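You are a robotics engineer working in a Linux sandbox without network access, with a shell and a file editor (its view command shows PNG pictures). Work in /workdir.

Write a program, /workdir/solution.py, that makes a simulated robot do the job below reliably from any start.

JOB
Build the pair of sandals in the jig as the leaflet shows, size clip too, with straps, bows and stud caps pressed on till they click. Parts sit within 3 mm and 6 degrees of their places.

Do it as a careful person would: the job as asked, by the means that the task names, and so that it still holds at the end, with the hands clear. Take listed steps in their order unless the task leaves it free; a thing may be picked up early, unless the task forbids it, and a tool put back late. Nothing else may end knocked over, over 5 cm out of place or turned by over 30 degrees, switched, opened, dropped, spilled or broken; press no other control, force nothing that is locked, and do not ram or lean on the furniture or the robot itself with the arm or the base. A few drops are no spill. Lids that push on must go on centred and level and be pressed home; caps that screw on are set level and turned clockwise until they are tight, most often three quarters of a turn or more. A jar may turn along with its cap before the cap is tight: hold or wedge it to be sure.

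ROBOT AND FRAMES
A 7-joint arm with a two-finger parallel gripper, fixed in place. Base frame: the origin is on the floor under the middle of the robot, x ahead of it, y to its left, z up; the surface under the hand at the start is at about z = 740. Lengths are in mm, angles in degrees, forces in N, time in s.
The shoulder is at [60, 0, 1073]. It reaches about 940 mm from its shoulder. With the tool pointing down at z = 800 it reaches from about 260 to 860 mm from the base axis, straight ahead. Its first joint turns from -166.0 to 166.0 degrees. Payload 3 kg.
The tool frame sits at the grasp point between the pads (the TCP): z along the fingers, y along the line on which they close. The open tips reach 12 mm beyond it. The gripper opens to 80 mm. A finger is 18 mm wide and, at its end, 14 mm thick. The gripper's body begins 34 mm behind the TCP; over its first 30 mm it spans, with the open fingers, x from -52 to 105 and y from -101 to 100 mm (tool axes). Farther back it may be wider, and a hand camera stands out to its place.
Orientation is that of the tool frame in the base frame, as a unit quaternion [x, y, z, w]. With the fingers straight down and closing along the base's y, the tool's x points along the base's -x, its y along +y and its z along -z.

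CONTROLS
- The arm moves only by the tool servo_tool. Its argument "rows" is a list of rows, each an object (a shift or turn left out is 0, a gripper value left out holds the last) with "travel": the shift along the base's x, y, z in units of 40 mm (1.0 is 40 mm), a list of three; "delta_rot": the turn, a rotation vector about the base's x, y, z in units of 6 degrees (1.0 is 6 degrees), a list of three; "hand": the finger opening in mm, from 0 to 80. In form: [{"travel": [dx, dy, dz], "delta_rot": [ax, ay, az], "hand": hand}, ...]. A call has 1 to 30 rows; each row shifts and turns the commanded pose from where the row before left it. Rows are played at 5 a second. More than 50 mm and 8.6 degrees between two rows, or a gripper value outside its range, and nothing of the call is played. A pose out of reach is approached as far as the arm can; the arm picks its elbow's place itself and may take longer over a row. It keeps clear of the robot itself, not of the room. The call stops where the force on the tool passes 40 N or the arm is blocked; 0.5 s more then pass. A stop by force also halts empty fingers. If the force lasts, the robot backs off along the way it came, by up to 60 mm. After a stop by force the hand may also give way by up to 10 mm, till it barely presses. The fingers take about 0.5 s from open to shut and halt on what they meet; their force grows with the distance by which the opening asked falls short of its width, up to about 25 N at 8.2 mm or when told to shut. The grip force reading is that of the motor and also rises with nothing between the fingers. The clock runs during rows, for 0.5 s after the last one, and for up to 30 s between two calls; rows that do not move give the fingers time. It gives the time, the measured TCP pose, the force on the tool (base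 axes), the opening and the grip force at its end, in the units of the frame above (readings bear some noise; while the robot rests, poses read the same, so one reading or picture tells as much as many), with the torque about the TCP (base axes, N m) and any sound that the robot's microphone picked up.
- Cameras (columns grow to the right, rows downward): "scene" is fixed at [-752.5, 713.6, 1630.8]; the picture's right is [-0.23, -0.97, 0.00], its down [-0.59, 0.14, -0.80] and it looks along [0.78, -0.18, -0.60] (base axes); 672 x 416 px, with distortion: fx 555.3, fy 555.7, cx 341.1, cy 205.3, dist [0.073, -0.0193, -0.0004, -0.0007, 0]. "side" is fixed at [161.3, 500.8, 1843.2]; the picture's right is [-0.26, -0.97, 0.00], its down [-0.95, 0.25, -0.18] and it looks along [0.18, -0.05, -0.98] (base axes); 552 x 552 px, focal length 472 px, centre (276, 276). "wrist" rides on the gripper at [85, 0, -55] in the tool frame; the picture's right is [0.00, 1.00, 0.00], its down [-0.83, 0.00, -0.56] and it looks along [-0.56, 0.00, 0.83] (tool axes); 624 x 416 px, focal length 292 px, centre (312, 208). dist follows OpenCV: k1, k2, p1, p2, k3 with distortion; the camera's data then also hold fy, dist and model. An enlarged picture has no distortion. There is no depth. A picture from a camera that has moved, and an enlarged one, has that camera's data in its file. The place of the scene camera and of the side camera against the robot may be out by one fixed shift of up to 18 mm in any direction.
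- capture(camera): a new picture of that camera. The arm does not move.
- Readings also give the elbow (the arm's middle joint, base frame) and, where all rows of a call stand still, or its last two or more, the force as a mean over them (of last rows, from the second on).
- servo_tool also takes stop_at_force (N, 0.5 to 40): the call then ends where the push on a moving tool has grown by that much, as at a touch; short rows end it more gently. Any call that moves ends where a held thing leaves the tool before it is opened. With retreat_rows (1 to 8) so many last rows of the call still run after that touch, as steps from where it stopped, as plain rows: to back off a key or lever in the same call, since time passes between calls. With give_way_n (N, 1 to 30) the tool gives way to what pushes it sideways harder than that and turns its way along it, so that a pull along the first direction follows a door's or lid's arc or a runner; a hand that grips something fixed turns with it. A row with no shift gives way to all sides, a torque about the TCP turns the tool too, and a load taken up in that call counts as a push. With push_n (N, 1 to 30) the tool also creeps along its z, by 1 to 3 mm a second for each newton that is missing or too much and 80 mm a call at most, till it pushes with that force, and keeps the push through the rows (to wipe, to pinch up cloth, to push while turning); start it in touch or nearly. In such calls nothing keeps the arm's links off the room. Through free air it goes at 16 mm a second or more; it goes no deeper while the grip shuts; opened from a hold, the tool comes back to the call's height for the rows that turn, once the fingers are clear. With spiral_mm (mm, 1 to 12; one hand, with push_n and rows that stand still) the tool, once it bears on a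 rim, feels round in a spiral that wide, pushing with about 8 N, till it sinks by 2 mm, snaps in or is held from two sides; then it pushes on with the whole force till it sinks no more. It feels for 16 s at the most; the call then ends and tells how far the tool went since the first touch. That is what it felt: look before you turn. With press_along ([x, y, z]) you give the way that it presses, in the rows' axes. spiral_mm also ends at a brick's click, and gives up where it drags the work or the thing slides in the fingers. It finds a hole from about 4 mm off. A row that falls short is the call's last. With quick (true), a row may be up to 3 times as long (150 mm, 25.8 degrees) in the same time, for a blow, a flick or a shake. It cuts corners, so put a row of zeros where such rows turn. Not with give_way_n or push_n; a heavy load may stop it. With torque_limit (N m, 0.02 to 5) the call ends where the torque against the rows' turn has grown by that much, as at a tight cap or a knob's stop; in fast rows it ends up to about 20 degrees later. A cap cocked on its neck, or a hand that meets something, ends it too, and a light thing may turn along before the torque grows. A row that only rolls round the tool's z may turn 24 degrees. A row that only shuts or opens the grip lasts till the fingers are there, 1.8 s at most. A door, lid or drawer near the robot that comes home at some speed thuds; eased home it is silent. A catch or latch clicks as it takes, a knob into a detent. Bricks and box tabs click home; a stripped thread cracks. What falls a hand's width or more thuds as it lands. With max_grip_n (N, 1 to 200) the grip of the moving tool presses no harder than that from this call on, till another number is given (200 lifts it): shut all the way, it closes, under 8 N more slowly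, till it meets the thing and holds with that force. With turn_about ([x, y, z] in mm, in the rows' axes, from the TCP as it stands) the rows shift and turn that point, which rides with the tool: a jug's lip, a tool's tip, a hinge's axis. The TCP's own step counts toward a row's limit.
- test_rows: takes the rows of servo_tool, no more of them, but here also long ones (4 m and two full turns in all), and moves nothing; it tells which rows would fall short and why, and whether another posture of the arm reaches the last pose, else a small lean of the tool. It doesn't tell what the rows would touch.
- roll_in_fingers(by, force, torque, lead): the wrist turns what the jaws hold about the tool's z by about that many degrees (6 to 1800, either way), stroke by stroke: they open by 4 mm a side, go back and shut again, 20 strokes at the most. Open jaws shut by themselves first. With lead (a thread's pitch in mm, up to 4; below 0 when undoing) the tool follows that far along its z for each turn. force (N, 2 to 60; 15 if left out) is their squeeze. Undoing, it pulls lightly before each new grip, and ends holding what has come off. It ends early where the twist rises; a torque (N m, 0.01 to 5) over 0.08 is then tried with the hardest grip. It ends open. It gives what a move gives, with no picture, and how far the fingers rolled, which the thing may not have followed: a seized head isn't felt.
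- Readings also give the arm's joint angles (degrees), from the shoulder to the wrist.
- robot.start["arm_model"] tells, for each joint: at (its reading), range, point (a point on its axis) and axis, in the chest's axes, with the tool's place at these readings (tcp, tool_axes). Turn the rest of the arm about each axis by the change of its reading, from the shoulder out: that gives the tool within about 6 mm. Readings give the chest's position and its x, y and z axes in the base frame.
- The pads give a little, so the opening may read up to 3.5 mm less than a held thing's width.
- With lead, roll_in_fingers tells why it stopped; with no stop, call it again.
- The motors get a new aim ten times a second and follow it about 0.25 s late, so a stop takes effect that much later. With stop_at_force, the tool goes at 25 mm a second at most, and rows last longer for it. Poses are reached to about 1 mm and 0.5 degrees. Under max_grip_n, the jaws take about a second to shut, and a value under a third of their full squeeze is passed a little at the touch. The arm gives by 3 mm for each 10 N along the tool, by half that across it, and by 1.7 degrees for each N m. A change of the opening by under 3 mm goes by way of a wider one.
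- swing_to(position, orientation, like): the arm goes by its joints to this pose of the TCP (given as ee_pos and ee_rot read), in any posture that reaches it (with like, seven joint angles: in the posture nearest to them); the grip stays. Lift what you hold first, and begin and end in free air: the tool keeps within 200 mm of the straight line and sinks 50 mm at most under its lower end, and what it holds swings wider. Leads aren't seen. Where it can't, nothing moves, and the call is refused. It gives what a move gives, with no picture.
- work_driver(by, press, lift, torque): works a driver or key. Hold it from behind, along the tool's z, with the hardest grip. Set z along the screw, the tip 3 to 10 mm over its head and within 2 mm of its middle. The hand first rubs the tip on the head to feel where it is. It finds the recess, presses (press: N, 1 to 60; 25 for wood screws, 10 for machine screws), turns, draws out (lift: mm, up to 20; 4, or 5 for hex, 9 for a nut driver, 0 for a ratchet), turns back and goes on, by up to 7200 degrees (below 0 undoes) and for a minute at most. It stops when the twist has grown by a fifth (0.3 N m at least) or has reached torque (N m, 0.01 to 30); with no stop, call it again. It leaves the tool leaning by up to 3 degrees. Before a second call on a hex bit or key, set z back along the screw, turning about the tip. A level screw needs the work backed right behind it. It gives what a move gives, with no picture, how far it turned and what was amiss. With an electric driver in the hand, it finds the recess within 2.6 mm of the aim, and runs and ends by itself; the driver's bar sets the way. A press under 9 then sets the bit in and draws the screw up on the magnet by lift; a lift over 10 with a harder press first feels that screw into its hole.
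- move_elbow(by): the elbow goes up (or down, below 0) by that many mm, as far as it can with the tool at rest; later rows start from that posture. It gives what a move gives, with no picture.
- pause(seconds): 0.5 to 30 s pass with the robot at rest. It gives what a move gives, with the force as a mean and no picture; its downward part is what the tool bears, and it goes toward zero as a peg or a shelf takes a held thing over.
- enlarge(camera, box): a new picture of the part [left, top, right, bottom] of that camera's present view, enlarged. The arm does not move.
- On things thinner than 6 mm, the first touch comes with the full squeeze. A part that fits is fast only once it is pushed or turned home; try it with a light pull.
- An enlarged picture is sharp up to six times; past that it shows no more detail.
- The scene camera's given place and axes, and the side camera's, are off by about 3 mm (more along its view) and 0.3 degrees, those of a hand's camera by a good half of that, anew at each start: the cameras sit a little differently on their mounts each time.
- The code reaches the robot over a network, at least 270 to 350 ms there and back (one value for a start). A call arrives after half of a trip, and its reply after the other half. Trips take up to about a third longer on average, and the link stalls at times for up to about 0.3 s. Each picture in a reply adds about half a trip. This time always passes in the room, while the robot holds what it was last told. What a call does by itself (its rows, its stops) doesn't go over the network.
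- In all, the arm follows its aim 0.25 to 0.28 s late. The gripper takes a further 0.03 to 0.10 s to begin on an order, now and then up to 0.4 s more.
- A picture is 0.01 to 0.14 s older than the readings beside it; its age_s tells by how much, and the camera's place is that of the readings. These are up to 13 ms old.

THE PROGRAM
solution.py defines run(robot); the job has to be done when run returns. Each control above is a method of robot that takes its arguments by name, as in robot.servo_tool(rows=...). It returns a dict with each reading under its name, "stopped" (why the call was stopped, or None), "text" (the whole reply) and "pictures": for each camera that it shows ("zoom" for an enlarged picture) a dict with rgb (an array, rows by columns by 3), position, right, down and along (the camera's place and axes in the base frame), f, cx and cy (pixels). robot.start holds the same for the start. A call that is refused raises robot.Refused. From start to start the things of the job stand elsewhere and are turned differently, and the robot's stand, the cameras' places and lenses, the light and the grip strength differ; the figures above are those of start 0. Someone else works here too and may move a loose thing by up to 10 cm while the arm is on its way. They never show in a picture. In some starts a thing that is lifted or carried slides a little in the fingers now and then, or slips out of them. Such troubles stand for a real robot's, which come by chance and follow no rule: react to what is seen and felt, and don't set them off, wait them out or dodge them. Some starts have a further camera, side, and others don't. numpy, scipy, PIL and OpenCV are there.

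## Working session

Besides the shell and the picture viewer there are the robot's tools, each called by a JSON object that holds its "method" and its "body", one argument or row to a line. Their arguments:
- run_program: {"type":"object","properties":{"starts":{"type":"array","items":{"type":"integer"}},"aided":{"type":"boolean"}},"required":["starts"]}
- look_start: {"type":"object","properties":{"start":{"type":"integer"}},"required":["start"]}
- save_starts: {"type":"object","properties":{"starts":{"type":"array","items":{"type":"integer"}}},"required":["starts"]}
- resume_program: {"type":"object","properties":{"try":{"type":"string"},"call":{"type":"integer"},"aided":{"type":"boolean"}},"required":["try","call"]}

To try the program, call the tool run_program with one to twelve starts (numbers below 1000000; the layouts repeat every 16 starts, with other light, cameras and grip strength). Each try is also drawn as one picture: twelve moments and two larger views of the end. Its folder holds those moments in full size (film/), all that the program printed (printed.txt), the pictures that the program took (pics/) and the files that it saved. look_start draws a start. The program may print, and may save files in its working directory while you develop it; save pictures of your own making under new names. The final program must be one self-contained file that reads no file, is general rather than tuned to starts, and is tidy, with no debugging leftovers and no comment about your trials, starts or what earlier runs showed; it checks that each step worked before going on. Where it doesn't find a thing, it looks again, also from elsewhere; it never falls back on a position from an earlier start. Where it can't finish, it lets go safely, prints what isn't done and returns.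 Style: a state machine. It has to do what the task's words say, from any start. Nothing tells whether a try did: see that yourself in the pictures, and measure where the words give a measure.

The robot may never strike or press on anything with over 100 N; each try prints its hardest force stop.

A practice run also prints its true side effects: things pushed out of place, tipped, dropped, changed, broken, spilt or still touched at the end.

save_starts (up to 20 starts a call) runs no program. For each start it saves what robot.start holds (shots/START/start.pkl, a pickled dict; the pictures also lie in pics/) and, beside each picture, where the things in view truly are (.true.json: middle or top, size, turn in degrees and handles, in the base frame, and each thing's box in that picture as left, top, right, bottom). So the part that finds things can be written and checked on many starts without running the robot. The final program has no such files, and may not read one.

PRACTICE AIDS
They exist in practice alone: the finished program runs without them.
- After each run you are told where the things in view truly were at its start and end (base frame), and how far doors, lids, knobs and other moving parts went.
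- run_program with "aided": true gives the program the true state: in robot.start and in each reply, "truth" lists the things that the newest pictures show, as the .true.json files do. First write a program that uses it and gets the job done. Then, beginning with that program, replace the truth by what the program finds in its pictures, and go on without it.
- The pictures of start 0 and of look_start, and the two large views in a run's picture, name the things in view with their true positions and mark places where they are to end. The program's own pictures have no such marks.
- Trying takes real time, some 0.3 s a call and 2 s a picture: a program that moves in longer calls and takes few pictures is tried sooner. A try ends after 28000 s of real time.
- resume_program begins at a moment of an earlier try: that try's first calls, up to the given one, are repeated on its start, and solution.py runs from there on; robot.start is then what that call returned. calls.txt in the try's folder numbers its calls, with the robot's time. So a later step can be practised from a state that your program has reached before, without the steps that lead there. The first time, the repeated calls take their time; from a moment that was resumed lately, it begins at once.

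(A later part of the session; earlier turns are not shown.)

```bash
cd /workdir && cat src/c_plan.py
```

```text
# ---------------------------------------------------------------- the bench

@dataclass(eq=False)
class Part:
    shape: Shape
    frame: np.ndarray
    sure: bool = False
    clicked: bool = False
    hemmed_in: bool = False
    failures: int = 0

    @property
    def middle(self):
        return self.shape.middle(self.frame)

    @property
    def solids(self):
        return self.shape.placed(self.frame)


def solids_of(parts):
    return [solid for part in parts for solid in part.solids]


def widen(image, cells):
    return cv2.dilate(image, cv2.getStructuringElement(cv2.MORPH_ELLIPSE, (2 * cells + 1,) * 2))


class Bench:
    """A plan of the table round the jig: where it is bare, and how high its fixtures stand."""

    CELL = 2.
    CORNER = np.array([-700., -400.])
    CELLS = (475, 700)
    WORK_HALF = 530.
    PLATE_TOP, RACK_TOP, RAIL_TOP, PEG_TOP, UNKNOWN_TOP = 7., 16., 20., 45., 110.
    LEVELS = np.array([0, PLATE_TOP, JIG_TOP, RACK_TOP, RAIL_TOP])
    LEAFLET_HALF, LEAFLET_DEPTH, LEAFLET_TOP, LEAFLET_SLOPE = 211., 260., 275., 2.2

    def __init__(self, jig):
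        self.jig, self.table = jig, jig[2, 3]
        self.to_jig = inv(jig)
        row, column = np.indices(self.CELLS, np.float32)
        self.x, self.y = column * self.CELL + self.CORNER[0], row * self.CELL + self.CORNER[1]
        self.fixed = np.where(self.y > 170, self.LEAFLET_TOP, self.UNKNOWN_TOP).astype(np.float32)
        self.bare, self.top, self.usable = np.zeros((3,) + self.CELLS, np.uint8)
        self.leaflet, self.screens, self.racks, self.rails = None, [], [], []

    def cells(self, points):
        return (apply(self.to_jig, points)[..., :2] - self.CORNER) / self.CELL

    def may_hold(self, points):
        return sample(self.usable, self.cells(points), False) > 0

    def backdrop(self, view):
        """The mask of where a picture has the table behind it."""
        coarse = np.dstack(np.meshgrid(*(np.arange(1.5, size, 4) for size in view.size)))
        mask = sample(self.top, self.cells(view.on_level(coarse, self.table)), False)
        return cv2.resize(cv2.erode(mask, np.ones((3, 3), np.uint8)), view.size, interpolation=cv2.INTER_NEAREST)

    def bears(self, thing):
        """Whether a thing could rest so: on the table, or over something that stands on it, and not in the jig."""
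        points = apply(thing.frame, thing.shape.probes[0][1])
        lift, local = thing.shape.bottom(thing.frame) - self.table, apply(self.to_jig, points)
        afloat = lift > 10 and sample(self.bare, self.cells(points), False).mean() > .8
        in_jig = ((abs(local[:, :2]).max(1) < JIG_HALF - 4) & (local[:, 2] < JIG_TOP - 6)).any()
        return -4 < lift < 75 and self.may_hold(thing.shape.middle(thing.frame)) and not afloat and not in_jig

    def under(self, frame):
        """The level pose on the table right under a pose."""
        local = self.to_jig @ frame
        return self.jig @ shift(*local[:2, 3]) @ turn(z=np.degrees(np.arctan2(local[1, 0], local[0, 0])))

    def stamp(self, heights, solids):
        for solid in solids:
            corners = self.cells(solid)
            low = np.maximum(corners.min(0).astype(int) - 1, 0)
            patch = heights[low[1]:max(int(corners[:, 1].max()) + 2, 0), low[0]:max(int(corners[:, 0].max()) + 2, 0)]
            if patch.size:
                top = np.zeros_like(patch)
                cv2.fillConvexPoly(top, cv2.convexHull(np.round((corners - low) * 16).astype(np.int32)),
                                   float(apply(self.to_jig, solid)[:, 2].max()), shift=4)
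                np.maximum(patch, top, out=patch)
        return heights

    def footprint(self, solids, cells=0):
        return widen(self.stamp(np.zeros(self.CELLS, np.float32), solids), cells) > 0

    def shown(self, views, colour, z=0., where=...):
        """How many pictures show the colour at each cell, at a height, and how many show the cell at all."""
        x, y = self.x[where], self.y[where]
        places = apply(self.jig, np.stack([x, y, np.full_like(x, z)], -1))
        shown, seen = np.zeros((2,) + x.shape, np.float32)
        for view in views:
            pixels = view.project(places)
            clear = sample(view.layer('open'), pixels, False)
            shown += clear * (sample(view.layer(colour), pixels, False) > .5)
            seen += clear
        return shown, seen

    def chart_table(self, views):
        """Finds the table's extent and the leaflet on it."""
        shown, seen = self.shown(views, 'table')
        self.bare = cv2.morphologyEx((shown > 0).astype(np.uint8), cv2.MORPH_OPEN, np.ones((3, 3), np.uint8))
        broad = cv2.morphologyEx((shown > .6 * seen).astype(np.uint8), cv2.MORPH_OPEN, np.ones((11, 11), np.uint8))
        self.top = top = np.zeros_like(self.bare)
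        if broad.any():
            cv2.fillConvexPoly(top, cv2.convexHull(cv2.findNonZero(broad)), 1)
        paper = (self.shown(views, 'white', 4)[0] - shown) / np.maximum(seen, 1) * widen(top, 4)
        self.chart_leaflet(paper)
        self.usable = widen(top, 2) & (True if self.leaflet is None else self.leaflet == 0)

    def chart_leaflet(self, paper):
        """Finds the leaflet, which stands like a tent, by the long edge along which paper meets the table."""
        def local(x, y, angle):
            c, s = np.cos(np.radians(angle)), np.sin(np.radians(angle))
            return c * x + s * y, c * y - s * x

        x, y = np.meshgrid(np.arange(-130, 131) * self.CELL, np.arange(-60, 61) * self.CELL)
        best = (.45, None, None)
        for angle in np.arange(-24, 24.1, 1.5):
            along, behind = local(x, y, angle)
            sheet = (abs(along) < self.LEAFLET_HALF) & (behind > 0)
            pattern = (abs(along) < self.LEAFLET_HALF + 30) * (abs(behind) < 14) * np.where(sheet, 1., -1.)
            score = cv2.filter2D(paper, -1, pattern / abs(pattern).sum(), borderType=cv2.BORDER_CONSTANT)
            score *= (self.y > JIG_HALF) & (self.y < 330)
            if score.max() > best[0]:
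                best = (score.max(), score.argmax(), angle)
        _, cell, angle = best
        if cell is None:
            return
        x, y = self.x.flat[cell], self.y.flat[cell]
        along, behind = local(self.x - x, self.y - y, angle)
        inside = (abs(along) < self.LEAFLET_HALF + 2) & (behind < self.LEAFLET_DEPTH)
        self.leaflet = (inside * np.clip((behind + 4) * self.LEAFLET_SLOPE, 0, self.LEAFLET_TOP)).astype(np.float32)
        gable = [(0, 0), (self.LEAFLET_DEPTH / 2, self.LEAFLET_TOP), (self.LEAFLET_DEPTH, 0)]
        tent = prism(gable, -self.LEAFLET_HALF, self.LEAFLET_HALF, axis=0)
        self.screens = [apply(self.jig @ shift(x, y) @ turn(z=angle), tent)]

    def chart_racks(self, parts):
        """Places the racks by the parts that are still in them: a rail on a plate for each sole, a peg by each strap."""
        for part in parts:
            lift, upright = part.frame[2, 3] - self.table, part.frame[2, 2] > .95
            place = self.under(part.shape.twin_nearest(part.frame, self.jig))
            if part.shape is INSTEP_STRAP and upright and lift < 12:
                self.racks.append(apply(place, prism(circle(8, -84, -34), self.PEG_TOP)))
            elif part.shape.side and upright and lift > 16:
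                plate = prism(oblong(56 if part.shape.name == 'midsole' else 36, 61, y=-2.7), self.PLATE_TOP)
                self.racks += [apply(place, plate), apply(place, prism(oblong(13, 46, y=-2.7), self.RAIL_TOP))]
                self.rails += [place @ shift(z=self.RAIL_TOP) @ turn(z=angle) for angle in (0, 180)]

    def chart_fixtures(self, views, parts):
        """Gives a height to all that is neither bare table nor a part."""
        shown, seen = self.shown(views, 'cork', 12)
        wood = cv2.morphologyEx((shown > .7 * seen).astype(np.uint8), cv2.MORPH_CLOSE, np.ones((13, 13), np.uint8))
        wood &= ~self.footprint(solids_of(part for part in parts if part.shape.side) + self.racks, 5)
        wood &= ~self.footprint(JIG.placed(self.jig), 2)
        wood = cv2.morphologyEx(wood, cv2.MORPH_OPEN, np.ones((3, 3), np.uint8))
        heights = self.stamp(wood * np.float32(self.RACK_TOP), JIG.placed(self.jig) + self.racks)
        if self.leaflet is not None:
            heights = np.maximum(heights, self.leaflet)
        unknown = (self.usable > 0) & (self.bare == 0) & (widen(heights, 4) == 0) & ~self.footprint(solids_of(parts), 4)
        unknown &= cv2.erode(self.usable, np.ones((9, 9), np.uint8)) > 0
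        unknown = cv2.morphologyEx(unknown.astype(np.uint8), cv2.MORPH_OPEN, np.ones((3, 3), np.uint8)) > 0
        for z in np.arange(5, (self.LEAFLET_TOP if self.leaflet is None else self.UNKNOWN_TOP) + 10, 10):
            heights[unknown] = z
            unknown[unknown] = self.shown(views, 'table', z, unknown)[0] == 0
        self.fixed = heights

    def near_jig(self, thing):
        return abs((self.to_jig @ thing.frame)[:2, 3]).max() < JIG_HALF + 75

    def on_jig(self, part):
        return (abs(apply(self.to_jig @ part.frame, part.shape.corners)[:, :2]).max(1) < JIG_HALF - 4).any()


BODY_SKIN = skin(HAND_SOLIDS, 13)
FOREARM_SKIN = skin(FOREARM_SOLIDS, 20)
HAND_CORNERS = np.vstack(HAND_SOLIDS)
FINGER_SKIN = skin(finger_solids(0)[:2], 4.5)


class Terrain:
    """The heights of the fixtures and of some parts, and how the hand stands to them."""

    BODY_GAP = 4.

    def __init__(self, bench, arm, parts):
        self.bench, self.arm = bench, arm
        self.exact = bench.stamp(bench.fixed.copy(), solids_of(parts))
        self.tight, self.roomy, self.wide = (widen(self.exact, cells) for cells in (1, 4, 10))

    def depth(self, heights, frames, points):
        """How deep the deepest of the points lies under the surface, for each frame."""
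        depths = [np.zeros(0)]
        for first in range(0, len(frames), 200):
            local = apply(self.bench.to_jig @ frames[first:first + 200], points)
            cells = (local[..., :2] - Bench.CORNER) / Bench.CELL
            depths.append((sample(heights, cells, False) - local[..., 2]).max(1))
        return np.concatenate(depths)

    @staticmethod
    def fingers(*openings):
        return np.vstack(mirrored([FINGER_SKIN + (0, opening / 2, 0) for opening in openings], (1, -1, 1)))

    def forearm_depth(self, tools):
        return self.depth(self.wide, self.arm.posture(tools).wrist, FOREARM_SKIN)

    def lift_to_clear(self, tools, openings, gap):
        """How far each tool pose must rise for the fingers to work freely, and for them to have room to spare."""
        fingers = self.fingers(*openings)
        body = np.maximum(self.depth(self.roomy, tools, BODY_SKIN), self.forearm_depth(tools)) + self.BODY_GAP
        return (np.maximum(self.depth(self.tight, tools, fingers) + gap, body),
                np.maximum(self.depth(self.roomy, tools, fingers) + gap, body + 6))

    def lift_to_grip(self, tools, hold):
        return self.lift_to_clear(tools, (hold.width + hold.leeway, hold.opening + 1), hold.gap)

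    def lift_to_pass(self, tools, load=None):
        """How far each tool pose must rise to pass well over everything."""
        points = [BODY_SKIN, self.fingers(10, 45, 80)] + ([] if load is None else [load])
        depth = self.depth(np.maximum(self.wide, 38), tools, np.vstack(points))
        return np.maximum(depth, self.forearm_depth(tools)) + 18

    def hides(self, point, eyes):
        """Whether something stands between a point and each eye."""
        rays = point + unit(eyes - point)[:, None] * np.arange(8, 160, 4.)[:, None]
        return (sample(self.exact, self.bench.cells(rays), False) > rays[..., 2] - self.bench.table).any(1)

    def ways_out(self, shape, frame):
        """Level shifts that would slide a part to where there is more room, the best first."""
        bench = self.bench
        heading, length = np.meshgrid(np.arange(0, 360, 15), np.arange(4, 49, 4), indexing='ij')
        ways = (turn(z=heading) @ shift(length))[..., :3, 3]
        points = ways[..., None, :] + apply(frame, shape.skin)
        cells = bench.cells(points)
        jammed = np.clip(sample(self.exact, cells, False) + bench.table - points[..., 2], 0, 4).mean(-1)
        clutter = cv2.GaussianBlur(np.where(bench.usable, np.minimum(self.exact, 80), 80), (0, 0), 14)
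        reach = norm((shape.middle(frame) + ways - self.arm.shoulder)[..., :2], axis=-1)
        costs = (40 * np.maximum.accumulate(jammed - np.minimum.accumulate(jammed, 1), 1) + 10 * jammed
                 + sample(clutter, cells).mean(-1) + .03 * np.maximum(abs(reach - 560) - 70, 0))
        good = (length >= 16) & bench.may_hold(points).all(-1)
        return ways[good][np.argsort(costs[good])]

    def free_spots(self, radius):
        """Places on the bare table, in easy reach, with room round them."""
        bench = self.bench
        room = cv2.distanceTransform(bench.usable & (self.exact == 0), cv2.DIST_L2, 5) * Bench.CELL
        base = apply(bench.to_jig, self.arm.shoulder)
        reach = np.hypot(bench.x - base[0], bench.y - base[1])
        merit = np.minimum(room, radius + 35) - .2 * np.maximum(abs(reach - 560) - 70, 0) - .02 * abs(bench.x)
        merit -= .5 * np.maximum(180 - np.maximum(abs(bench.x), abs(bench.y)), 0)
        merit[(room < min(radius, 38) + 6) | (abs(bench.x) > 430)] = -np.inf
        spots = []
        while len(spots) < 6 and np.isfinite(merit.max()):
            x, y = bench.x.flat[merit.argmax()], bench.y.flat[merit.argmax()]
            spots.append(apply(bench.jig, (x, y, 0)))
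            merit[np.hypot(bench.x - x, bench.y - y) < 90] = -np.inf
        return spots


# ---------------------------------------------------------------- reach and grips

Posture = namedtuple('Posture', 'wrist span flex twist roll')


class Arm:
    """Which tool poses the arm takes with ease, elbow up and wrist not flipped."""

    UPPER, FORE, WRIST_OFFSET, HAND = 326.6, 392.8, 88., 207.

    def __init__(self, start):
        model = start['arm_model']
        self.shoulder = np.array(start['chest position']) + np.array(model['point'][0]) @ np.array(start['chest axes'])
        self.roll_range = np.array(model['range'][6])

    def bearing(self, point):
        offset = point - self.shoulder
        return np.degrees(np.arctan2(offset[..., 1], offset[..., 0]))

    def polar(self, tools):
        """Bearing, radius, height, lean about two level axes, and the spin within the wrist's range."""
        place = tools[..., :3, 3]
        bearing = self.bearing(place)
        local = turn(z=-bearing) @ tools
        lean_x, lean_y, _ = np.moveaxis(tipping(-UP, local[..., :3, 2]), -1, 0)
        level = turn(-lean_x, -lean_y) @ local
        spin = wrap(np.degrees(np.arctan2(-level[..., 1, 0], -level[..., 0, 0])), -180 - self.roll_range.mean())
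        return np.array([bearing, norm((place - self.shoulder)[..., :2], axis=-1), place[..., 2], lean_x, lean_y, spin])

    def posture(self, tools):
        """For each pose: the frame of the forearm's end, its distance from the shoulder and the wrist's angles."""
        axis, back = tools[..., :3, 2], -tools[..., :3, 0]
        flange = tools[..., :3, 3] - self.HAND * axis - self.shoulder
        forearm = outward = unit(flange * (1, 1, 0))
        for _ in range(4):
            hinge = unit(np.cross(forearm, axis))
            hinge = hinge * np.sign(dot(hinge, np.cross(UP, outward)))[..., None]
            offset = np.cross(axis, hinge)
            wrist = flange - self.WRIST_OFFSET * offset
            span, outward = norm(wrist, axis=-1), unit(wrist * (1, 1, 0))
            bend = np.arccos(np.clip((self.FORE ** 2 + span ** 2 - self.UPPER ** 2) / (2 * self.FORE * span), -1, 1))
            slope = (np.arcsin(wrist[..., 2] / span) - bend - np.radians(12.1))[..., None]
            forearm = outward * np.cos(slope) + UP * np.sin(slope)
        flex = np.degrees(np.arctan2(dot(forearm, offset), dot(forearm, axis)))
        twist = np.degrees(np.arccos(np.clip(dot(hinge, np.cross(UP, outward)), -1, 1)))
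        roll = np.degrees(np.arctan2(dot(np.cross(offset, back), axis), dot(offset, back)))
        frame = pose(wrist + self.shoulder, np.stack([forearm, hinge, np.cross(forearm, hinge)], -1))
        return Posture(frame, span, flex, twist, roll)

    def strain(self, tools):
        """A cost for each pose; infinite where it is out of reach."""
        wrist, span, flex, twist, roll = self.posture(tools)
        spin, middle = self.polar(tools)[5], self.roll_range.mean()
        roll = wrap(roll, -spin - 180)
        spare = np.ptp(self.roll_range) / 2 - np.maximum(abs(roll - middle), abs(spin + middle))
        possible = ((span < 716) & (norm(wrist[..., :2, 3] - self.shoulder[:2], axis=-1) > 180)
                    & (norm(tools[..., :2, 3], axis=-1) > 280) & (flex > 8) & (flex < 165) & (twist < 80) & (spare > 12))
        cost = ((np.maximum(span - 680, 0) / 14) ** 2 + (twist / 60) ** 2 + (np.maximum(25 - flex, 0) / 8) ** 2
                + (np.maximum(40 - spare, 0) / 14) ** 2 + abs(roll) / 120)
        return np.where(possible, cost, np.inf)

    def sweep(self, start, end):
        """Poses from one to the other, round the shoulder, rolling the way that the wrist allows."""
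        ends = self.polar(start), self.polar(end)
        change = ends[1] - ends[0]
        change[0] = wrap(change[0])
        length = norm([np.radians(change[0]) * max(ends[0][1], ends[1][1]), change[1], change[2]])
        angle = abs(change[0] + change[5]) + norm(change[3:5])
        share = np.linspace(0, 1, int(max(length / 36, angle / 7)) + 2)
        bearing, radius, z, lean_x, lean_y, spin = (ends[0] + np.outer(share, change)).T
        return (shift(*self.shoulder[:2]) @ turn(z=bearing) @ shift(radius, 0, z) @ turn(lean_x, lean_y)
                @ turn(z=spin) @ DOWN)


def way_out(tools):
    """The direction nearest to straight up in which the fingers can leave what lies between them."""
    closing = tools[..., :3, 1]
    return unit(UP - closing * closing[..., 2:])


def lean_cost(tools):
    lean = 180 - tilt(tools)
    return np.where((lean < 72) & (abs(tools[..., 2, 1]) < .7), (lean / 25) ** 2, np.inf)


Grip = namedtuple('Grip', 'cost hold tool grasp')
Grip.__doc__ = 'A way to pick a part: the tool pose in the base frame, and in the frame of the part.'
Laying = namedtuple('Laying', 'cost stop grip tool')
Laying.__doc__ = 'A way to lay a part down: the number of its resting pose, the grip, and the tool pose to let go at.'


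class Planner:
    """Chooses how to grip a part so that it can be seated, at once or after laying it down."""

    DETOUR = 14.

    def __init__(self, terrain, shape, seat, accept):
        self.arm, self.terrain, self.shape, self.seat, self.accept = terrain.arm, terrain, shape, seat, accept
        self.overtravel = shift(z=0 if shape.side else -2)
        self.numbers, flip, pitch, aside = grid(range(len(shape.holds)), (0, 180), range(-180, 180, 5), (0, -4, 4))
        points, spins = (np.array([getattr(hold, key) for hold in shape.holds]) for key in ('point', 'spin'))
        self.grasps = (pose(points[self.numbers]) @ turn(z=spins[self.numbers] + flip) @ DOWN @ turn(y=pitch)
                       @ shift(aside, 0, -4))

    @cached_property
    def seating(self):
        """The costs, grasps and holds with which the part can be pressed home."""
        costs, _, grasps = self.fit(self.overtravel @ self.seat, self.grasps, self.numbers)
        able = np.isfinite(costs) & np.array([hold.seats for hold in self.shape.holds])[self.numbers]
        return costs[able], grasps[able], self.numbers[able]

    def fit(self, frame, grasps, numbers):
        """Backs each grasp off till the hand is free of its surroundings; gives costs, tool poses and grasps."""
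        twins = (frame @ self.shape.twins)[:, None]
        tools = twins @ grasps
        costs = self.arm.strain(tools) + lean_cost(tools)
        for number, hold in enumerate(self.shape.holds):
            chosen = np.isfinite(costs) & (numbers == number)
            some = tools[chosen]
            lift, comfort = (np.maximum(need, 0) for need in self.terrain.lift_to_grip(some, hold))
            way = way_out(some)
            tools[chosen] = pose(way * (lift / way[:, 2])[:, None]) @ some
            costs[chosen] += np.where(lift < 14, .02 * lift ** 2 + .5 * np.minimum(comfort - lift, 6), np.inf)
        best = costs.argmin(0), np.arange(len(grasps))
        return costs[best], tools[best], (inv(twins) @ tools)[best]

    def firmness(self, grasp, hold):
        """The cost of a grasp in itself: off the middle of the pads, or with the part in the hand's way."""
        x, _, z = apply(inv(grasp), hold.point)
        z += abs(hold.axis @ grasp[:3, 2]) * hold.width / 2
        points = apply(inv(grasp), self.shape.skin)
        across, aside, ahead = abs(points[:, 0]), abs(points[:, 1]), points[:, 2]
        gap = hold.opening / 2 - 2 if hold.skew else hold.width / 2 + 1.5
        in_way = (across < 10) & (ahead < 12.5) & (aside > gap) & (aside < hold.opening / 2 + 19)
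        in_way |= (across < 55) & (ahead < -31)
        if z > 11.2 or abs(x) > 7.5 or in_way.any():
            return np.inf
        return hold.cost + .1 * (x ** 2 + (z - 4) ** 2)

    def grips(self, frame, extra, grasps, numbers):
        costs, tools, grasps = self.fit(frame, grasps, numbers)
        grips = [Grip(cost + self.firmness(grasp, self.shape.holds[number]), self.shape.holds[number], tool, grasp)
                 for cost, tool, grasp, number in zip(costs + extra, tools, grasps, numbers) if np.isfinite(cost)]
        return sorted((grip for grip in grips if np.isfinite(grip.cost)), key=lambda grip: grip.cost)

    def direct_grips(self, frame):
        return self.grips(frame, *self.seating)

    def any_grips(self, frame):
        """Grips that lift the part at all; askew only if there are hardly any others."""
        grips = self.grips(frame, 0, self.grasps, self.numbers)
        for number, hold in enumerate(self.shape.holds if len(grips) < 8 else []):
            own, up = self.numbers == number, frame[2, :3]
            listing = tipping(hold.axis, unit(hold.axis - up * (up @ hold.axis)))
            swings = [unit(listing) * angle for angle in np.unique(np.minimum(norm(listing), (6, 12, 18))) if angle > 1]
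            swings += [up * hold.skew * share for share in (-1, -.5, .5, 1) if hold.skew]
            for swing in swings:
                askew = about(hold.point, turn(*swing))
                found = self.grips(frame, norm(swing) / 4, askew @ self.grasps[own], self.numbers[own])
                grips += [grip._replace(grasp=inv(askew) @ grip.grasp) for grip in found]
        return sorted(grips, key=lambda grip: grip.cost)

    def pressing_costs(self, tools, hold, slack):
        """The costs of tool poses that have the part in its seat; infinite where the hand lacks room to press."""
        lift, comfort = self.terrain.lift_to_grip(self.overtravel @ tools, hold)
        return np.where(lift > slack, np.inf, self.arm.strain(tools) + lean_cost(tools) + .5 * np.clip(comfort, 0, 6))

    def seated_tool(self, grasp, hold, slack):
        """The easiest tool pose that has the part in its seat, or None."""
        tools = self.seat @ self.shape.twins @ grasp
        costs = self.pressing_costs(tools, hold, slack)
        return next((tools[k] for k in np.argsort(costs)[:4] if np.isfinite(costs[k]) and self.accept(tools[k])), None)

    @cached_property
    def stops(self):
        """All the ways in which the part could lie on a free piece of table or a free rail."""
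        shape, bench = self.shape, self.terrain.bench
        frames = (turn(z=np.arange(0, 360, 20))[:, None] @ shape.rests).reshape(-1, 4, 4)
        frames = pose(-np.c_[shape.middle(frames)[:, :2], shape.bottom(frames)]) @ frames
        spots = np.reshape(self.terrain.free_spots(shape.radius), (-1, 3))
        frames = (pose(spots)[:, None] @ frames).reshape(-1, 4, 4)
        if shape.side:
            frames = np.reshape([*bench.rails, *frames], (-1, 4, 4))
        return frames[(self.terrain.depth(self.terrain.roomy, frames, shape.skin) < 1)
                      & bench.may_hold(apply(frames, shape.probes[0][1])).all(1)]

    def ways_to_lay(self, grips):
        """The ways to lay the part down from any of the grips, the cheapest first."""
        shape, stops = self.shape, self.stops
        twins = shape.twins[::max(1, len(shape.twins) // 4)]
        errors = (0, -14, 14, -28, 28) if shape in (BOW, CAP, CLIP, HEEL_STRAP) else (0,)
        ways = []
        for grip in grips[::len(grips) // 50 + 1]:
            for error in errors:
                tools = stops[:, None] @ twins @ grip.grasp @ turn(y=error)
                stop, _ = np.nonzero(tools[..., 2, 2] < -.3)
                tools = tools[tools[..., 2, 2] < -.3]
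                tools = shift(z=shape.bottom(stops[stop]) - shape.bottom(tools @ inv(grip.grasp))) @ tools
                costs = grip.cost + self.arm.strain(tools) + lean_cost(tools) + (error / 7) ** 2 + tilt(stops[stop]) / 3
                good = np.isfinite(costs) & (apply(tools, HAND_CORNERS)[..., 2].min(1) > self.terrain.bench.table + 2)
                ways += map(Laying, costs[good], stop[good], [grip] * good.sum(), tools[good])
        return sorted(ways, key=lambda way: way.cost)[:3000]

    def best_way(self, ways, onward_cost):
        """The way of laying down that is cheapest together with what must follow it, or None."""
        best, onward = None, {}
        for way in ways:
            if best and way.cost + 4 >= best.cost or len(onward) >= 40:
                break
            lift = self.terrain.lift_to_grip(way.tool[None], way.grip.hold)[0][0]
            if lift > 3:
                continue
            if way.stop not in onward:
                onward[way.stop] = onward_cost(self.stops[way.stop])
            cost = way.cost + onward[way.stop]
            if cost < (best.cost - 1 if best else np.inf) and self.accept(way.tool) and self.accept(way.grip.tool):
                best = way._replace(cost=cost, tool=shift(z=max(lift - way.grip.hold.gap, 0)) @ way.tool)
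        return best

    def lay_down(self, grips, frame, anyhow=True):
        """How to lay a part that lay so where it can be picked for its seat, or else more upright.

        If it must go down anyhow: where it can be brought to that next, or else wherever it is easiest.
        """
        def progress(stop):
            direct = self.direct_grips(stop)
            return direct[0].cost if direct else 60 if tilt(stop) < tilt(frame) - 30 else np.inf

        def prospect(stop):
            return 0 if self.lay_down(self.any_grips(stop), stop, anyhow=False) else np.inf

        ways = self.ways_to_lay(grips)
        best = self.best_way(ways, progress)
        return best if best or not anyhow else self.best_way(ways[::7], prospect) or self.best_way(ways, lambda stop: 0)

    def choose(self, frame, to_seat):
        """The grip for a part that lies so, and whether it goes to its seat in that grip."""
        direct = self.direct_grips(frame)[:8] if to_seat else []
        direct = next((grip for grip in direct if self.accept(grip.tool)
                       and self.seated_tool(grip.grasp, grip.hold, .5) is not None), None)
        if direct and direct.cost < self.DETOUR + 8:
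            return direct, True
        detour = self.lay_down(self.any_grips(frame), frame, anyhow=not direct)
        if detour and (not direct or detour.cost + self.DETOUR <= direct.cost):
            return detour.grip, False
        return direct, True

    def shove(self, frame):
        """A tool pose that has the shut fingertips on top of the part, and a way to slide it; or None."""
        shape, points = self.shape, apply(frame, self.shape.skin)
        spots = spread_out(points * (1, 1, 0), 30)
        spots[:, 2] = np.where(norm((points - spots[:, None])[..., :2], axis=-1) < 8, points[:, 2], 0).max(1)
        spot, spin, pitch = grid(range(len(spots)), range(0, 360, 20), range(-48, 49, 12))
        tools = pose(spots[spot]) @ turn(z=spin) @ DOWN @ turn(y=pitch) @ shift(8 * np.sign(pitch), 0, -TIP)
        off_centre = norm((spots - shape.middle(frame))[spot, :2], axis=1) / shape.radius
        costs = self.arm.strain(tools) + lean_cost(tools) + 8 * off_centre
        for way in self.terrain.ways_out(shape, frame)[:40:3]:
            able = np.isfinite(costs + self.arm.strain(pose(way) @ tools))
            for share in (0, .5, 1):
                able[able] = self.terrain.lift_to_clear(pose(share * way) @ tools[able], [2], 1)[0] < 0
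            for tool in tools[able][np.argsort(costs[able])[:3]]:
                if self.accept(tool):
                    return tool, way
        return None
```

```bash
cd /workdir && cat src/e_machine.py
```

```text
# ---------------------------------------------------------------- the state machine

class State(Enum):
    FIND_JIG = auto()
    CALIBRATE = auto()
    SURVEY = auto()
    CHOOSE = auto()
    LOCATE = auto()
    PICK = auto()
    SHOVE = auto()
    LAY_DOWN = auto()
    CARRY = auto()
    INSERT = auto()
    VERIFY = auto()
    PRESS_HOME = auto()
    RECENTRE = auto()
    RECOVER = auto()
    PARK = auto()
    DONE = auto()


def describe(step):
    return f"{'left' if step.side == LEFT else 'right'} {step.shape.name}"


def report(*words):
    print(*words)


class Builder:
    """One method for each state; each does its work and gives the next state."""

    TABLE = 740.
    GOOD_FIT = .45
    TRIES_PER_STEP = 18
    CALIBRATION_VIEWS = ((0, 30, 0, 400), (-70, 5, 24, 300), (-60, 34, -22, 260), (0, 0, -26, 280), (0, 5, 26, 280),
                         (0, 30, 0, 240), (75, 34, 22, 260), (80, 5, -24, 300), (150, 30, 0, 330))
    NUDGES = ((0, 0), (0, 0), (0, 1.3), (0, -1.3), (1.3, 0), (-1.3, 0), (0, 0))

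    def __init__(self, robot):
        self.robot, self.hand = robot, Hand(robot)
        self.bench = None
        self.loose, self.built, self.misses, self.unchecked = [], {}, [], []
        self.part = self.sighted = self.hold = self.pinched = self.in_hand = None
        self.to_seat = False
        self.tries = self.surveys = self.troubles = self.most_built = self.unheard = 0

    def run(self, state):
        while state is not State.DONE:
            try:
                state = getattr(self, state.name.lower())()
            except (Trouble, self.robot.Refused) as trouble:
                report(f'{state.name.lower()}: {trouble}')
                self.troubles += 1
                state = State.DONE if state is State.PARK else State.RECOVER if self.troubles < 40 else State.PARK
        left = [describe(step) for step in STEPS if (step.shape, step.side) not in self.built]
        if self.unheard + self.clicks_owed > 0:
            left.append('a part that came loose and did not click again')
        report('Not done: ' + ', '.join(left) if left else 'Both sandals are built.')

    # ------------------------------------------------------------ what is known

    @property
    def step(self):
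        return next((step for step in STEPS if (step.shape, step.side) not in self.built), None)

    @property
    def clicking(self):
        """The steps done so far whose parts click home."""
        return [step for step in STEPS if step.clicks and (step.shape, step.side) in self.built]

    @property
    def clicks_owed(self):
        """How many of the parts that stand in their places are, by ear, not fast."""
        return len(self.clicking) - self.hand.snaps + self.hand.pops - self.unheard

    def seat(self, step):
        """Where a step's part belongs, by the last sight of the part that takes it."""
        if step.host is JIG:
            return self.bench.jig @ step.seat
        if (step.host, step.side) in self.built:
            return self.built[step.host, step.side].frame @ step.seat
        return self.seat(next(s for s in STEPS if s.shape is step.host and s.side == step.side)) @ step.seat

    def is_seated(self, step, frame):
        """Whether a step's part, lying so, is in its place. A stack of soles has some play in its pocket."""
        seat = self.seat(step)
        distance, angle = step.shape.apart(frame, seat)
        if not step.shape.side:
            return distance < 3 and angle < 8 if step.clicks else distance < 2 and angle < 5
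        ends = apply(inv(seat) @ frame, [(0, -PIN_Y, 0), (0, PIN_Y, 0)])
        level = ends[:, 2].max() < 2 and np.ptp(ends[:, 2]) < 1.1
        return level and norm(ends.mean(0)[:2]) < (2.2 if step.host is JIG else 4.5) and angle < 4

    def terrain(self, without=None):
        parts = [part for part in [*self.loose, *self.built.values()] if part is not without]
        return Terrain(self.bench, self.hand.arm, parts)

    def planner(self):
        shape = self.part.shape
        step = min((step for step in STEPS if step.shape is shape), key=lambda step: (shape, step.side) in self.built)
        return Planner(self.terrain(self.part), shape, self.seat(step), self.hand.can_reach)

    def lookalikes(self, part):
        """The solids of other things that a part's outline could be mixed up with."""
        return solids_of(other for other in self.built.values()
                         if other is not part and other.shape.colour == part.shape.colour)

    def views_of(self, point, radius, count, part=None):
        hand, terrain, views = self.hand, self.terrain(), []
        for tool in hand.viewpoints(point, radius, count, self.terrain(part), self.tries - 1):
            hand.travel(tool, terrain)
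            hand.spread(80)
            views.append(hand.look(point, radius))
        return views

    # ------------------------------------------------------------ getting to know the bench

    def find_jig(self):
        hand = self.hand
        first = hand.arm.bearing(hand.frame[:3, 3])
        hand.spread(80)
        hand.rise(max(self.TABLE + 380 - hand.frame[2, 3], 1), 38)
        views = []
        for bearing in first + np.array([0, 35, -35, 70, -70, 105, -105]):
            camera = hand.arm.shoulder * (1, 1, 0) + apply(turn(z=bearing), (450, 0, self.TABLE + 500))
            hand.follow(hand.arm.sweep(hand.frame, hand.aiming(camera, bearing, 18))[1:])
            views.append(hand.look())
            pixels = np.vstack([view.rgb[view.layer('open') > 0][::7] for view in views])
            bright = cv2.threshold(pixels[:, 0].copy(), 0, 1, cv2.THRESH_OTSU)[0]
            hand.eye.table_colour = np.median(pixels[pixels[:, 0] > bright], axis=0)
            match = find_jig(views[-1], self.TABLE)
            if match and match.score > .6 and sample(views[-1].layer('open'), views[-1].project(match.frame[:3, 3])):
                self.bench = Bench(match.frame)
                return State.CALIBRATE
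        self.tries += 1
        return State.FIND_JIG if self.tries < 2 else State.PARK

    def calibrate(self):
        hand, jig, terrain, views = self.hand, self.bench.jig, self.terrain(), []
        middle = apply(jig, (0, 0, JIG_TOP))
        bearing = hand.arm.bearing(middle)
        for spin, pitch, aside, distance in self.CALIBRATION_VIEWS:
            sight = apply(turn(z=bearing + spin) @ DOWN @ turn(y=pitch + 10 - 34) @ turn(x=aside), UP)
            hand.travel(hand.within_reach(hand.aiming(middle - distance * sight, bearing + spin, pitch)), terrain)
            views.append(hand.look(middle, 150 if views else 400))
        strips = apply(jig, np.column_stack(grid(range(-90, 91, 4), [*range(-200, -120, 4), *range(120, 160, 4)], 0)))
        pixels = views[0].project(strips)
        pixels = pixels[sample(views[0].layer('open'), pixels, False) > 0]
        hand.eye.table_colour = np.median(sample(views[0].rgb, pixels), axis=0)
        jig = calibrate(hand.eye, jig, views)
        if refine(JIG, jig, views, LEVEL, 1).score < .6:
            hand.eye.mount, self.bench = np.eye(4), None
            raise Trouble('the jig does not fit its pictures')
        self.bench = Bench(jig)
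        return State.SURVEY

    def survey(self):
        """Looks over the whole bench, from other places each time, and lists the loose parts."""
        hand, bench, terrain, views = self.hand, self.bench, self.terrain(), []
        dx, dy, height = [(0, 0, 330), (40, -35, 350), (-45, 25, 310)][self.surveys % 3]
        stations = [(-330, -170, 20), (-110, -200, 20), (110, -150, 20), (330, -200, 20),
                    (420, 100, 15), (280, 20, 10), (110, -20, 10), (-90, 40, 10), (-250, 110, 15), (-380, -10, 10)]
        for x, y, pitch in stations:
            tool = hand.aiming(np.array([x + dx, y + dy, height]), 90, pitch)
            hand.travel(hand.within_reach(bench.jig @ tool), terrain)
            hand.spread(80)
            views.append(hand.look())
        self.surveys += 1
        self.tries += 1
        bench.chart_table(views)
        self.loose = [part for family in FAMILIES for part in self.take_stock(family, views)]
        if self.surveys == 1:
            bench.chart_racks(self.loose)
        bench.chart_fixtures(views, [*self.loose, *self.built.values()])
        return State.CHOOSE

    def take_stock(self, family, views):
        """The loose parts of a family: those that still lie as they did, and the best matches for the others."""
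        wanted = sum(step.shape in family and (step.shape, step.side) not in self.built for step in STEPS)
        built = self.lookalikes(Part(family[0], None))
        search = Search(views, self.bench, built)
        parts = [part for part in self.loose if part.shape in family and search.confirms(part)]
        for most_doubt in (-.6, np.inf):
            search = Search(views, self.bench, built + solids_of(parts))
            matches = sorted(search.find(family, parts), key=self.doubt) if len(parts) < wanted else []
            parts += [Part(match.shape, match.frame, hemmed_in=match.shape.small and self.bench.near_jig(match))
                      for match in matches[:wanted - len(parts)] if self.doubt(match) < most_doubt]
        return parts

    def doubt(self, match):
        """A match counts for less far from the jig, and where a close look has found nothing."""
        middle = match.shape.middle(match.frame)
        remoteness = max(norm(middle - self.bench.jig[:3, 3]) - 430, 0) / 600
        return remoteness + .2 * sum(norm(middle - miss) < 20 for miss in self.misses) - match.score

    # ------------------------------------------------------------ picking

    def choose(self):
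        """Takes the next step's part, after any that is in the way or that the sandals would shut in."""
        step, sighted, self.sighted = self.step, self.sighted, None
        if self.unchecked:
            return State.VERIFY
        if self.clicks_owed > 0:
            return State.PRESS_HOME
        if step is None or self.tries > self.TRIES_PER_STEP:
            return State.PARK
        kin = [part for part in self.loose
               if part.shape is step.shape or part.shape in family_of(step.shape) and not part.sure]
        if not kin:
            return State.SURVEY
        wanted = min(kin, key=lambda part: (part.failures + 1.5 * (part.shape is not step.shape), part is not sighted,
                                            norm(part.middle - self.seat(step)[:3, 3])))
        if wanted is sighted and self.is_seated(step, wanted.frame) and wanted.failures < 2:
            self.loose.remove(wanted)
            self.count_in(wanted, clicked=False)
            return State.VERIFY
        in_way = [part for part in self.loose if part is not wanted and part.failures < 4
                  and (self.bench.on_jig(part) or wanted.failures > 1 and self.crowds(part, wanted)
                       or part.hemmed_in and step.shape is TOE_STRAP)]
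        self.to_seat = not in_way
        self.part = in_way[0] if in_way else wanted
        return State.PICK if self.part is sighted else State.LOCATE

    @staticmethod
    def crowds(part, other):
        return not part.shape.side and norm(part.middle - other.middle) < part.shape.radius + other.shape.radius + 25

    def locate(self):
        """Looks at the chosen part closely, to learn what it is and just how it lies."""
        part = self.part
        self.tries += 1
        views = self.views_of(part.middle, part.shape.radius + 14, 3, part)
        search = Search(views, self.bench, self.lookalikes(part))
        seed = part.shape.centroid(part.frame)
        matches = [search.match(shape, seed, 36) if shape.small else search.match(shape, seed, 4, [part.frame])
                   for shape in family_of(part.shape)]
        match = max(matches, key=lambda match: match.score)
        if match.score < self.GOOD_FIT:
            report(f'The {part.shape.name} is not where it was seen.')
            self.loose.remove(part)
            self.misses.append(part.middle)
            return State.SURVEY
        self.sighted = part if norm(match.shape.middle(match.frame) - part.middle) < 10 else None
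        part.shape, part.frame, part.sure = match.shape, match.frame, True
        if part.hemmed_in:
            finished = Terrain(self.bench, self.hand.arm, [Part(step.shape, self.seat(step)) for step in STEPS])
            part.hemmed_in = len(Planner(finished, part.shape, None, None).any_grips(part.frame)) < 4
        return State.CHOOSE

    def pick(self):
        hand, part, shape = self.hand, self.part, self.part.shape
        grip, self.to_seat = self.planner().choose(part.frame, self.to_seat)
        part.failures += 1
        if grip is None or part.failures % 4 == 0:
            report(f'There is no way to grip the {shape.name} as it lies.')
            return State.SHOVE if part.failures > 1 else State.CHOOSE
        self.hold, way = grip.hold, way_out(grip.tool)
        tips = apply(grip.tool, Terrain.fingers(grip.hold.opening))[:, 2].min()
        above = pose(way * (apply(part.frame, shape.corners)[:, 2].max() + 8 - tips) / way[2])
        hand.spread(grip.hold.opening)
        hand.travel(above @ grip.tool, self.terrain())
        hand.settle(above @ grip.tool)
        view = hand.look(part.middle, shape.radius + 10)
        if refine(shape, part.frame, [view], [.3] * 6, 1, [view.clear_of(self.lookalikes(part))]).score < .25:
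            report(f'The {shape.name} has moved.')
            return State.CHOOSE
        if hand.follow([pose(way * 3) @ grip.tool], 4, guard=6) or not hand.close_in(grip.tool):
            raise Trouble('the fingers met something')
        if not hand.pinch(grip.hold.width):
            hand.spread(grip.hold.opening)
            raise Trouble('the fingers did not get the part')
        self.pinched = self.in_hand = self.centred(inv(hand.frame) @ grip.tool @ inv(grip.grasp))
        self.loose.remove(part)
        if hand.rise(16, 3, guard=14):
            hand.spread(grip.hold.opening)
            raise Trouble('the part does not come free')
        return State.CARRY if self.to_seat else State.LAY_DOWN

    def shove(self):
        """Slides a part that cannot be gripped to where there is more room."""
        plan = self.planner().shove(self.part.frame)
        if plan:
            tool, way = plan
            if self.touch(tool, 2):
                self.hand.drag(way, 3)
                self.part.frame = pose((self.hand.frame - tool)[:3, 3] * (1, 1, 0)) @ self.part.frame
            self.hand.rise(30)
        return State.CHOOSE

    def centred(self, in_hand):
        """A part's pose in the tool frame once the pads have squared and centred it."""
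        axis = in_hand[:3, :3] @ self.hold.axis
        point = apply(in_hand, self.hold.point)
        return shift(y=-point[1]) @ about(point, turn(*tipping(axis, np.array([0, np.sign(axis[1]), 0])))) @ in_hand

    def measure_in_hand(self):
        """Looks how the part sits between the fingers; it may have slid or swung since the last look."""
        hand, shape = self.hand, self.part.shape
        view = hand.look(shape.middle(hand.frame @ self.in_hand), shape.radius + 8)
        clear = [view.clear_of(self.lookalikes(self.part), fingers=not shape.small)]

        def fit(in_hand, spread, reach):
            return refine(shape, view.tool @ in_hand, [view], spread, reach, clear, view.tool[:3, :3])

        point = apply(self.in_hand, self.hold.point)
        sight = unit((point - CAMERA[:3, 3]) * (1, 0, 1))
        ways = [np.cross(sight, (0, 1, 0))] + [sight] * (not shape.small)
        shifted = [self.in_hand] + [pose(length * way) @ self.in_hand for way in ways for length in (-4, 4)]
        swung = [about(point, turn(y=angle)) @ self.in_hand for angle in (-30, -12, 0, 12, 30)]
        best = fit(self.pinched, (.1, .4, .1, .3, .25, .7), 1.5)
        slide = .2 if shape.small else 2
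        for starts, swing, margin in ((shifted, .25, .08), (swung, 6, .25 if shape is CAP else .1)):
            spread = (slide, .4, slide, .4, swing, .8)
            slid = max((fit(start, spread, 4) for start in starts), key=lambda match: match.score)
            if slid.score > best.score + margin:
                best = slid
        if best.score > .3:
            self.in_hand = inv(view.tool) @ best.frame

    def carry_to(self, tool):
        self.hand.travel(tool, self.terrain(), apply(self.in_hand, self.part.shape.skin))

    def lay_down(self):
        """Lays the held part on a free piece of table, to be gripped anew."""
        hand, part = self.hand, self.part
        self.measure_in_hand()
        way = self.planner().lay_down([Grip(0, self.hold, hand.frame, inv(self.in_hand))], part.frame)
        tool = way.tool if way else part.frame @ inv(self.in_hand)
        frame = tool @ self.in_hand
        try:
            self.carry_to(shift(z=14) @ tool)
            self.measure_in_hand()
            tool = frame @ inv(self.in_hand)
            hand.follow([shift(z=10) @ tool], 5, guard=6)
            hand.follow([shift(z=-1) @ tool], 1, guard=3)
        except Blocked:
            hand.follow([shift(z=-15) @ hand.frame], 1, guard=3)
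        part.frame = hand.frame @ self.in_hand
        self.loose.append(part)
        self.let_go()
        part.failures = 0
        return State.CHOOSE

    def let_go(self):
        self.hand.spread(self.hold.opening)
        self.hand.rise(30)

    # ------------------------------------------------------------ seating

    def carry(self):
        """Brings the part over its seat, if the grip still allows it to be seated."""
        self.measure_in_hand()
        tool = self.planner().seated_tool(inv(self.in_hand), self.hold, 1.5)
        if tool is None:
            return State.LAY_DOWN
        self.carry_to(shift(z=self.step.depth + 12) @ tool)
        return State.INSERT

    def insert(self):
        """Lines the part up by sight and puts it in; where it won't go, lifts it and lines it up again."""
        hand, step, planner, snaps = self.hand, self.step, self.planner(), self.hand.snaps
        seat, self.unchecked = self.seat(step), [step.side]
        for attempt, nudge in enumerate(self.NUDGES, 1):
            self.measure_in_hand()
            tool = step.shape.twin_nearest(seat @ shift(*nudge), hand.frame @ self.in_hand) @ inv(self.in_hand)
            if np.isinf(planner.pressing_costs(tool[None], self.hold, 2.5)[0]):
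                break
            hand.settle(shift(z=step.depth + 4) @ tool)
            home = tool[2, 3]
            if self.set_on(home, attempt == len(self.NUDGES)) if step.shape.small else self.press_in(home):
                if step.shape is CLIP:
                    hand.settle(pose(seat[:3, 0] * self.astray(step)) @ hand.frame)
                self.part.frame = hand.frame @ self.in_hand
                self.count_in(self.part, hand.snaps > snaps)
                self.let_go()
                return State.VERIFY
            hand.follow([hand.at_height(home + step.depth + 8)], 3, guard=14)
        return State.LAY_DOWN

    def astray(self, step):
        """How far the held part has yet to go across the sandal to be in the middle of its seat."""
        return -(inv(self.seat(step)) @ self.hand.frame @ self.in_hand)[0, 3]

    def press_in(self, home):
        """Pushes a sole or strap down and, where it rides up, feels round; tells whether it went home."""
        hand, step, snaps = self.hand, self.step, self.hand.snaps
        touch, force = (3, 8) if step.clicks else (6, 10)

        def is_home():
            return hand.snaps > snaps if step.clicks else hand.frame[2, 3] < home + .45 * min(step.depth, 4)

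        hand.follow([hand.at_height(home - 4)], 1, guard=touch)
        if not is_home() and hand.frame[2, 3] > home + 1.3:
            hand.push(force - 2, circling=True)
        if not is_home() and hand.frame[2, 3] < home + .7 * step.depth:
            hand.push(force)
        return is_home()

    def set_on(self, home, circling):
        """Lowers a small part over its stud or band and tells whether it went on.

        It is not pressed while it is held, for the hand would then wrench the strap under it.
        """
        hand = self.hand

        def is_on():
            return hand.frame[2, 3] < home + 2.5

        for guard in (2.4, 4):
            if not is_on():
                hand.follow([hand.at_height(home + 1.2)], 1, guard=guard)
        if circling and not is_on():
            hand.push(4, circling=True)
        return is_on()

    def count_in(self, part, clicked):
        """Takes the present step for done, till a look at the sandal says otherwise."""
        step = self.step
        self.built[step.shape, step.side], part.clicked = part, clicked
        self.unchecked = [step.side, -step.side] if step is STEPS[-1] else [step.side]

    def verify(self):
        """Looks at a sandal: are its parts in their places, and just where do they stand now?"""
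        side = self.unchecked.pop(0)
        views = self.views_of(apply(self.bench.jig @ POCKET[side], (0, -3, 28)), 84, 2)
        steps = [step for step in STEPS if step.side == side and (step.shape, side) in self.built]
        soles = [step for step in steps if step.shape.side]
        for step in steps[max(len(soles) - 1, 0):]:
            shape, part, seat = step.shape, self.built[step.shape, side], self.seat(step)
            in_front = solids_of(other for other in self.built.values() if other is not part and not other.shape.side
                                 and (not shape.small or other.shape.colour == shape.colour))
            spread = (1, 1, .5, .3, .3, 1) if shape.side else (.3, .3, .2, 1, 1, 2)
            match = refine(shape, seat, views, spread, 4 if shape.side else 2, [view.clear_of(in_front) for view in views])
            seated = match.score > .35 and self.is_seated(step, match.frame)
            part.frame = match.frame if seated else seat
            if seated and shape.side:
                self.square_up(soles, match.frame)
            if not (seated or part.clicked and match.score > .15 or any(other.host is shape for other in steps)):
                report(f'The {describe(step)} is not in its place.')
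                self.loose.append(self.built.pop((shape, side)))
        if len(self.built) > self.most_built:
            self.most_built, self.tries = len(self.built), 0
        return State.CHOOSE

    def square_up(self, soles, top):
        """Notes a stack of soles as lying level in its pocket, right under the pose of the top one."""
        frame = self.bench.under(top)
        for step in soles:
            frame = frame @ shift(z=step.seat[2, 3])
            self.built[step.shape, step.side].frame = frame

    def press_home(self):
        """Presses on one part after another with the fingertips, till all that were loose have clicked."""
        def unlikeliness(key):
            part = self.built[key]
            return part.clicked, norm((part.middle - self.hand.popped_at)[:2]) + 45 * part.shape.small

        keys = sorted(((step.shape, step.side) for step in self.clicking), key=unlikeliness)
        unclicked = [key for key in keys if not self.built[key].clicked]
        for shape, side in 2 * (unclicked if len(unclicked) >= self.clicks_owed else keys):
            if self.clicks_owed > 0:
                pops, self.unchecked = self.hand.pops, list({side, *self.unchecked})
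                self.press_on(self.built[shape, side])
                if pops < self.hand.pops < 20:
                    return State.RECENTRE
        for key in unclicked:
            if self.clicks_owed > 0 and not self.built[key].clicked:
                report(f'The {key[0].name} does not click.')
                self.built[key].failures = 2
                self.loose.append(self.built.pop(key))
        self.unheard += max(self.clicks_owed, 0)
        return State.VERIFY

    def press_on(self, part):
        hand, snaps = self.hand, self.hand.snaps
        top = part.frame @ shift(z=part.shape.corners[:, 2].max())
        if self.touch(self.astride(top), part.shape.shoulders) and hand.snaps == snaps:
            hand.push(6)
        part.clicked |= hand.snaps > snaps
        hand.rise(30)

    def astride(self, spot):
        """The easier tool pose that has a fingertip on either side of a spot."""
        tools = spot @ turn(z=np.array([-90, 90])) @ DOWN @ shift(z=-TIP)
        return tools[self.hand.arm.strain(tools).argmin()]

    def touch(self, tool, opening):
        """Comes down gently to a pose and a little beyond, and tells whether the fingertips met anything."""
        hand, above = self.hand, shift(z=6) @ tool
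        hand.spread(opening)
        hand.travel(above, self.terrain())
        hand.settle(above)
        return hand.follow([shift(z=-20) @ hand.frame], 1, guard=2.4)

    def recentre(self):
        """Slides a sandal toward the middle of its pocket, for straps are jarred loose while it bears on the wall."""
        hand = self.hand
        side = RIGHT if apply(self.bench.to_jig, hand.popped_at)[0] > 0 else LEFT
        toe_end = shift(0, PIN_Y + 2, 5)
        spot = self.built[FOOTBED[side], side].frame @ toe_end
        inward = (self.bench.jig @ POCKET[side] @ toe_end - spot)[:3, 3] * (1, 1, 0)
        if self.touch(self.astride(spot), 12):
            hand.drag(3 * unit(inward), 4)
        hand.rise(60)
        return State.VERIFY

    # ------------------------------------------------------------ ending

    def recover(self):
        """After trouble: frees the hand and looks at everything afresh."""
        hand = self.hand
        hand.rise(40, 6, guard=20)
        if hand.held_width:
            return State.LAY_DOWN
        return State.FIND_JIG if self.bench is None else State.SURVEY if self.surveys else State.CALIBRATE

    def park(self):
        hand = self.hand
        if hand.held_width:
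            hand.follow([shift(z=self.bench.table - hand.frame[2, 3]) @ hand.frame], 2, guard=3)
            self.let_go()
        if self.bench:
            clear = self.bench.jig @ hand.aiming(np.array([0, -230, 330]), 90, 0)
            hand.travel(hand.within_reach(clear), self.terrain())
        return State.DONE


def run(robot):
    Builder(robot).run(State.FIND_JIG)
```

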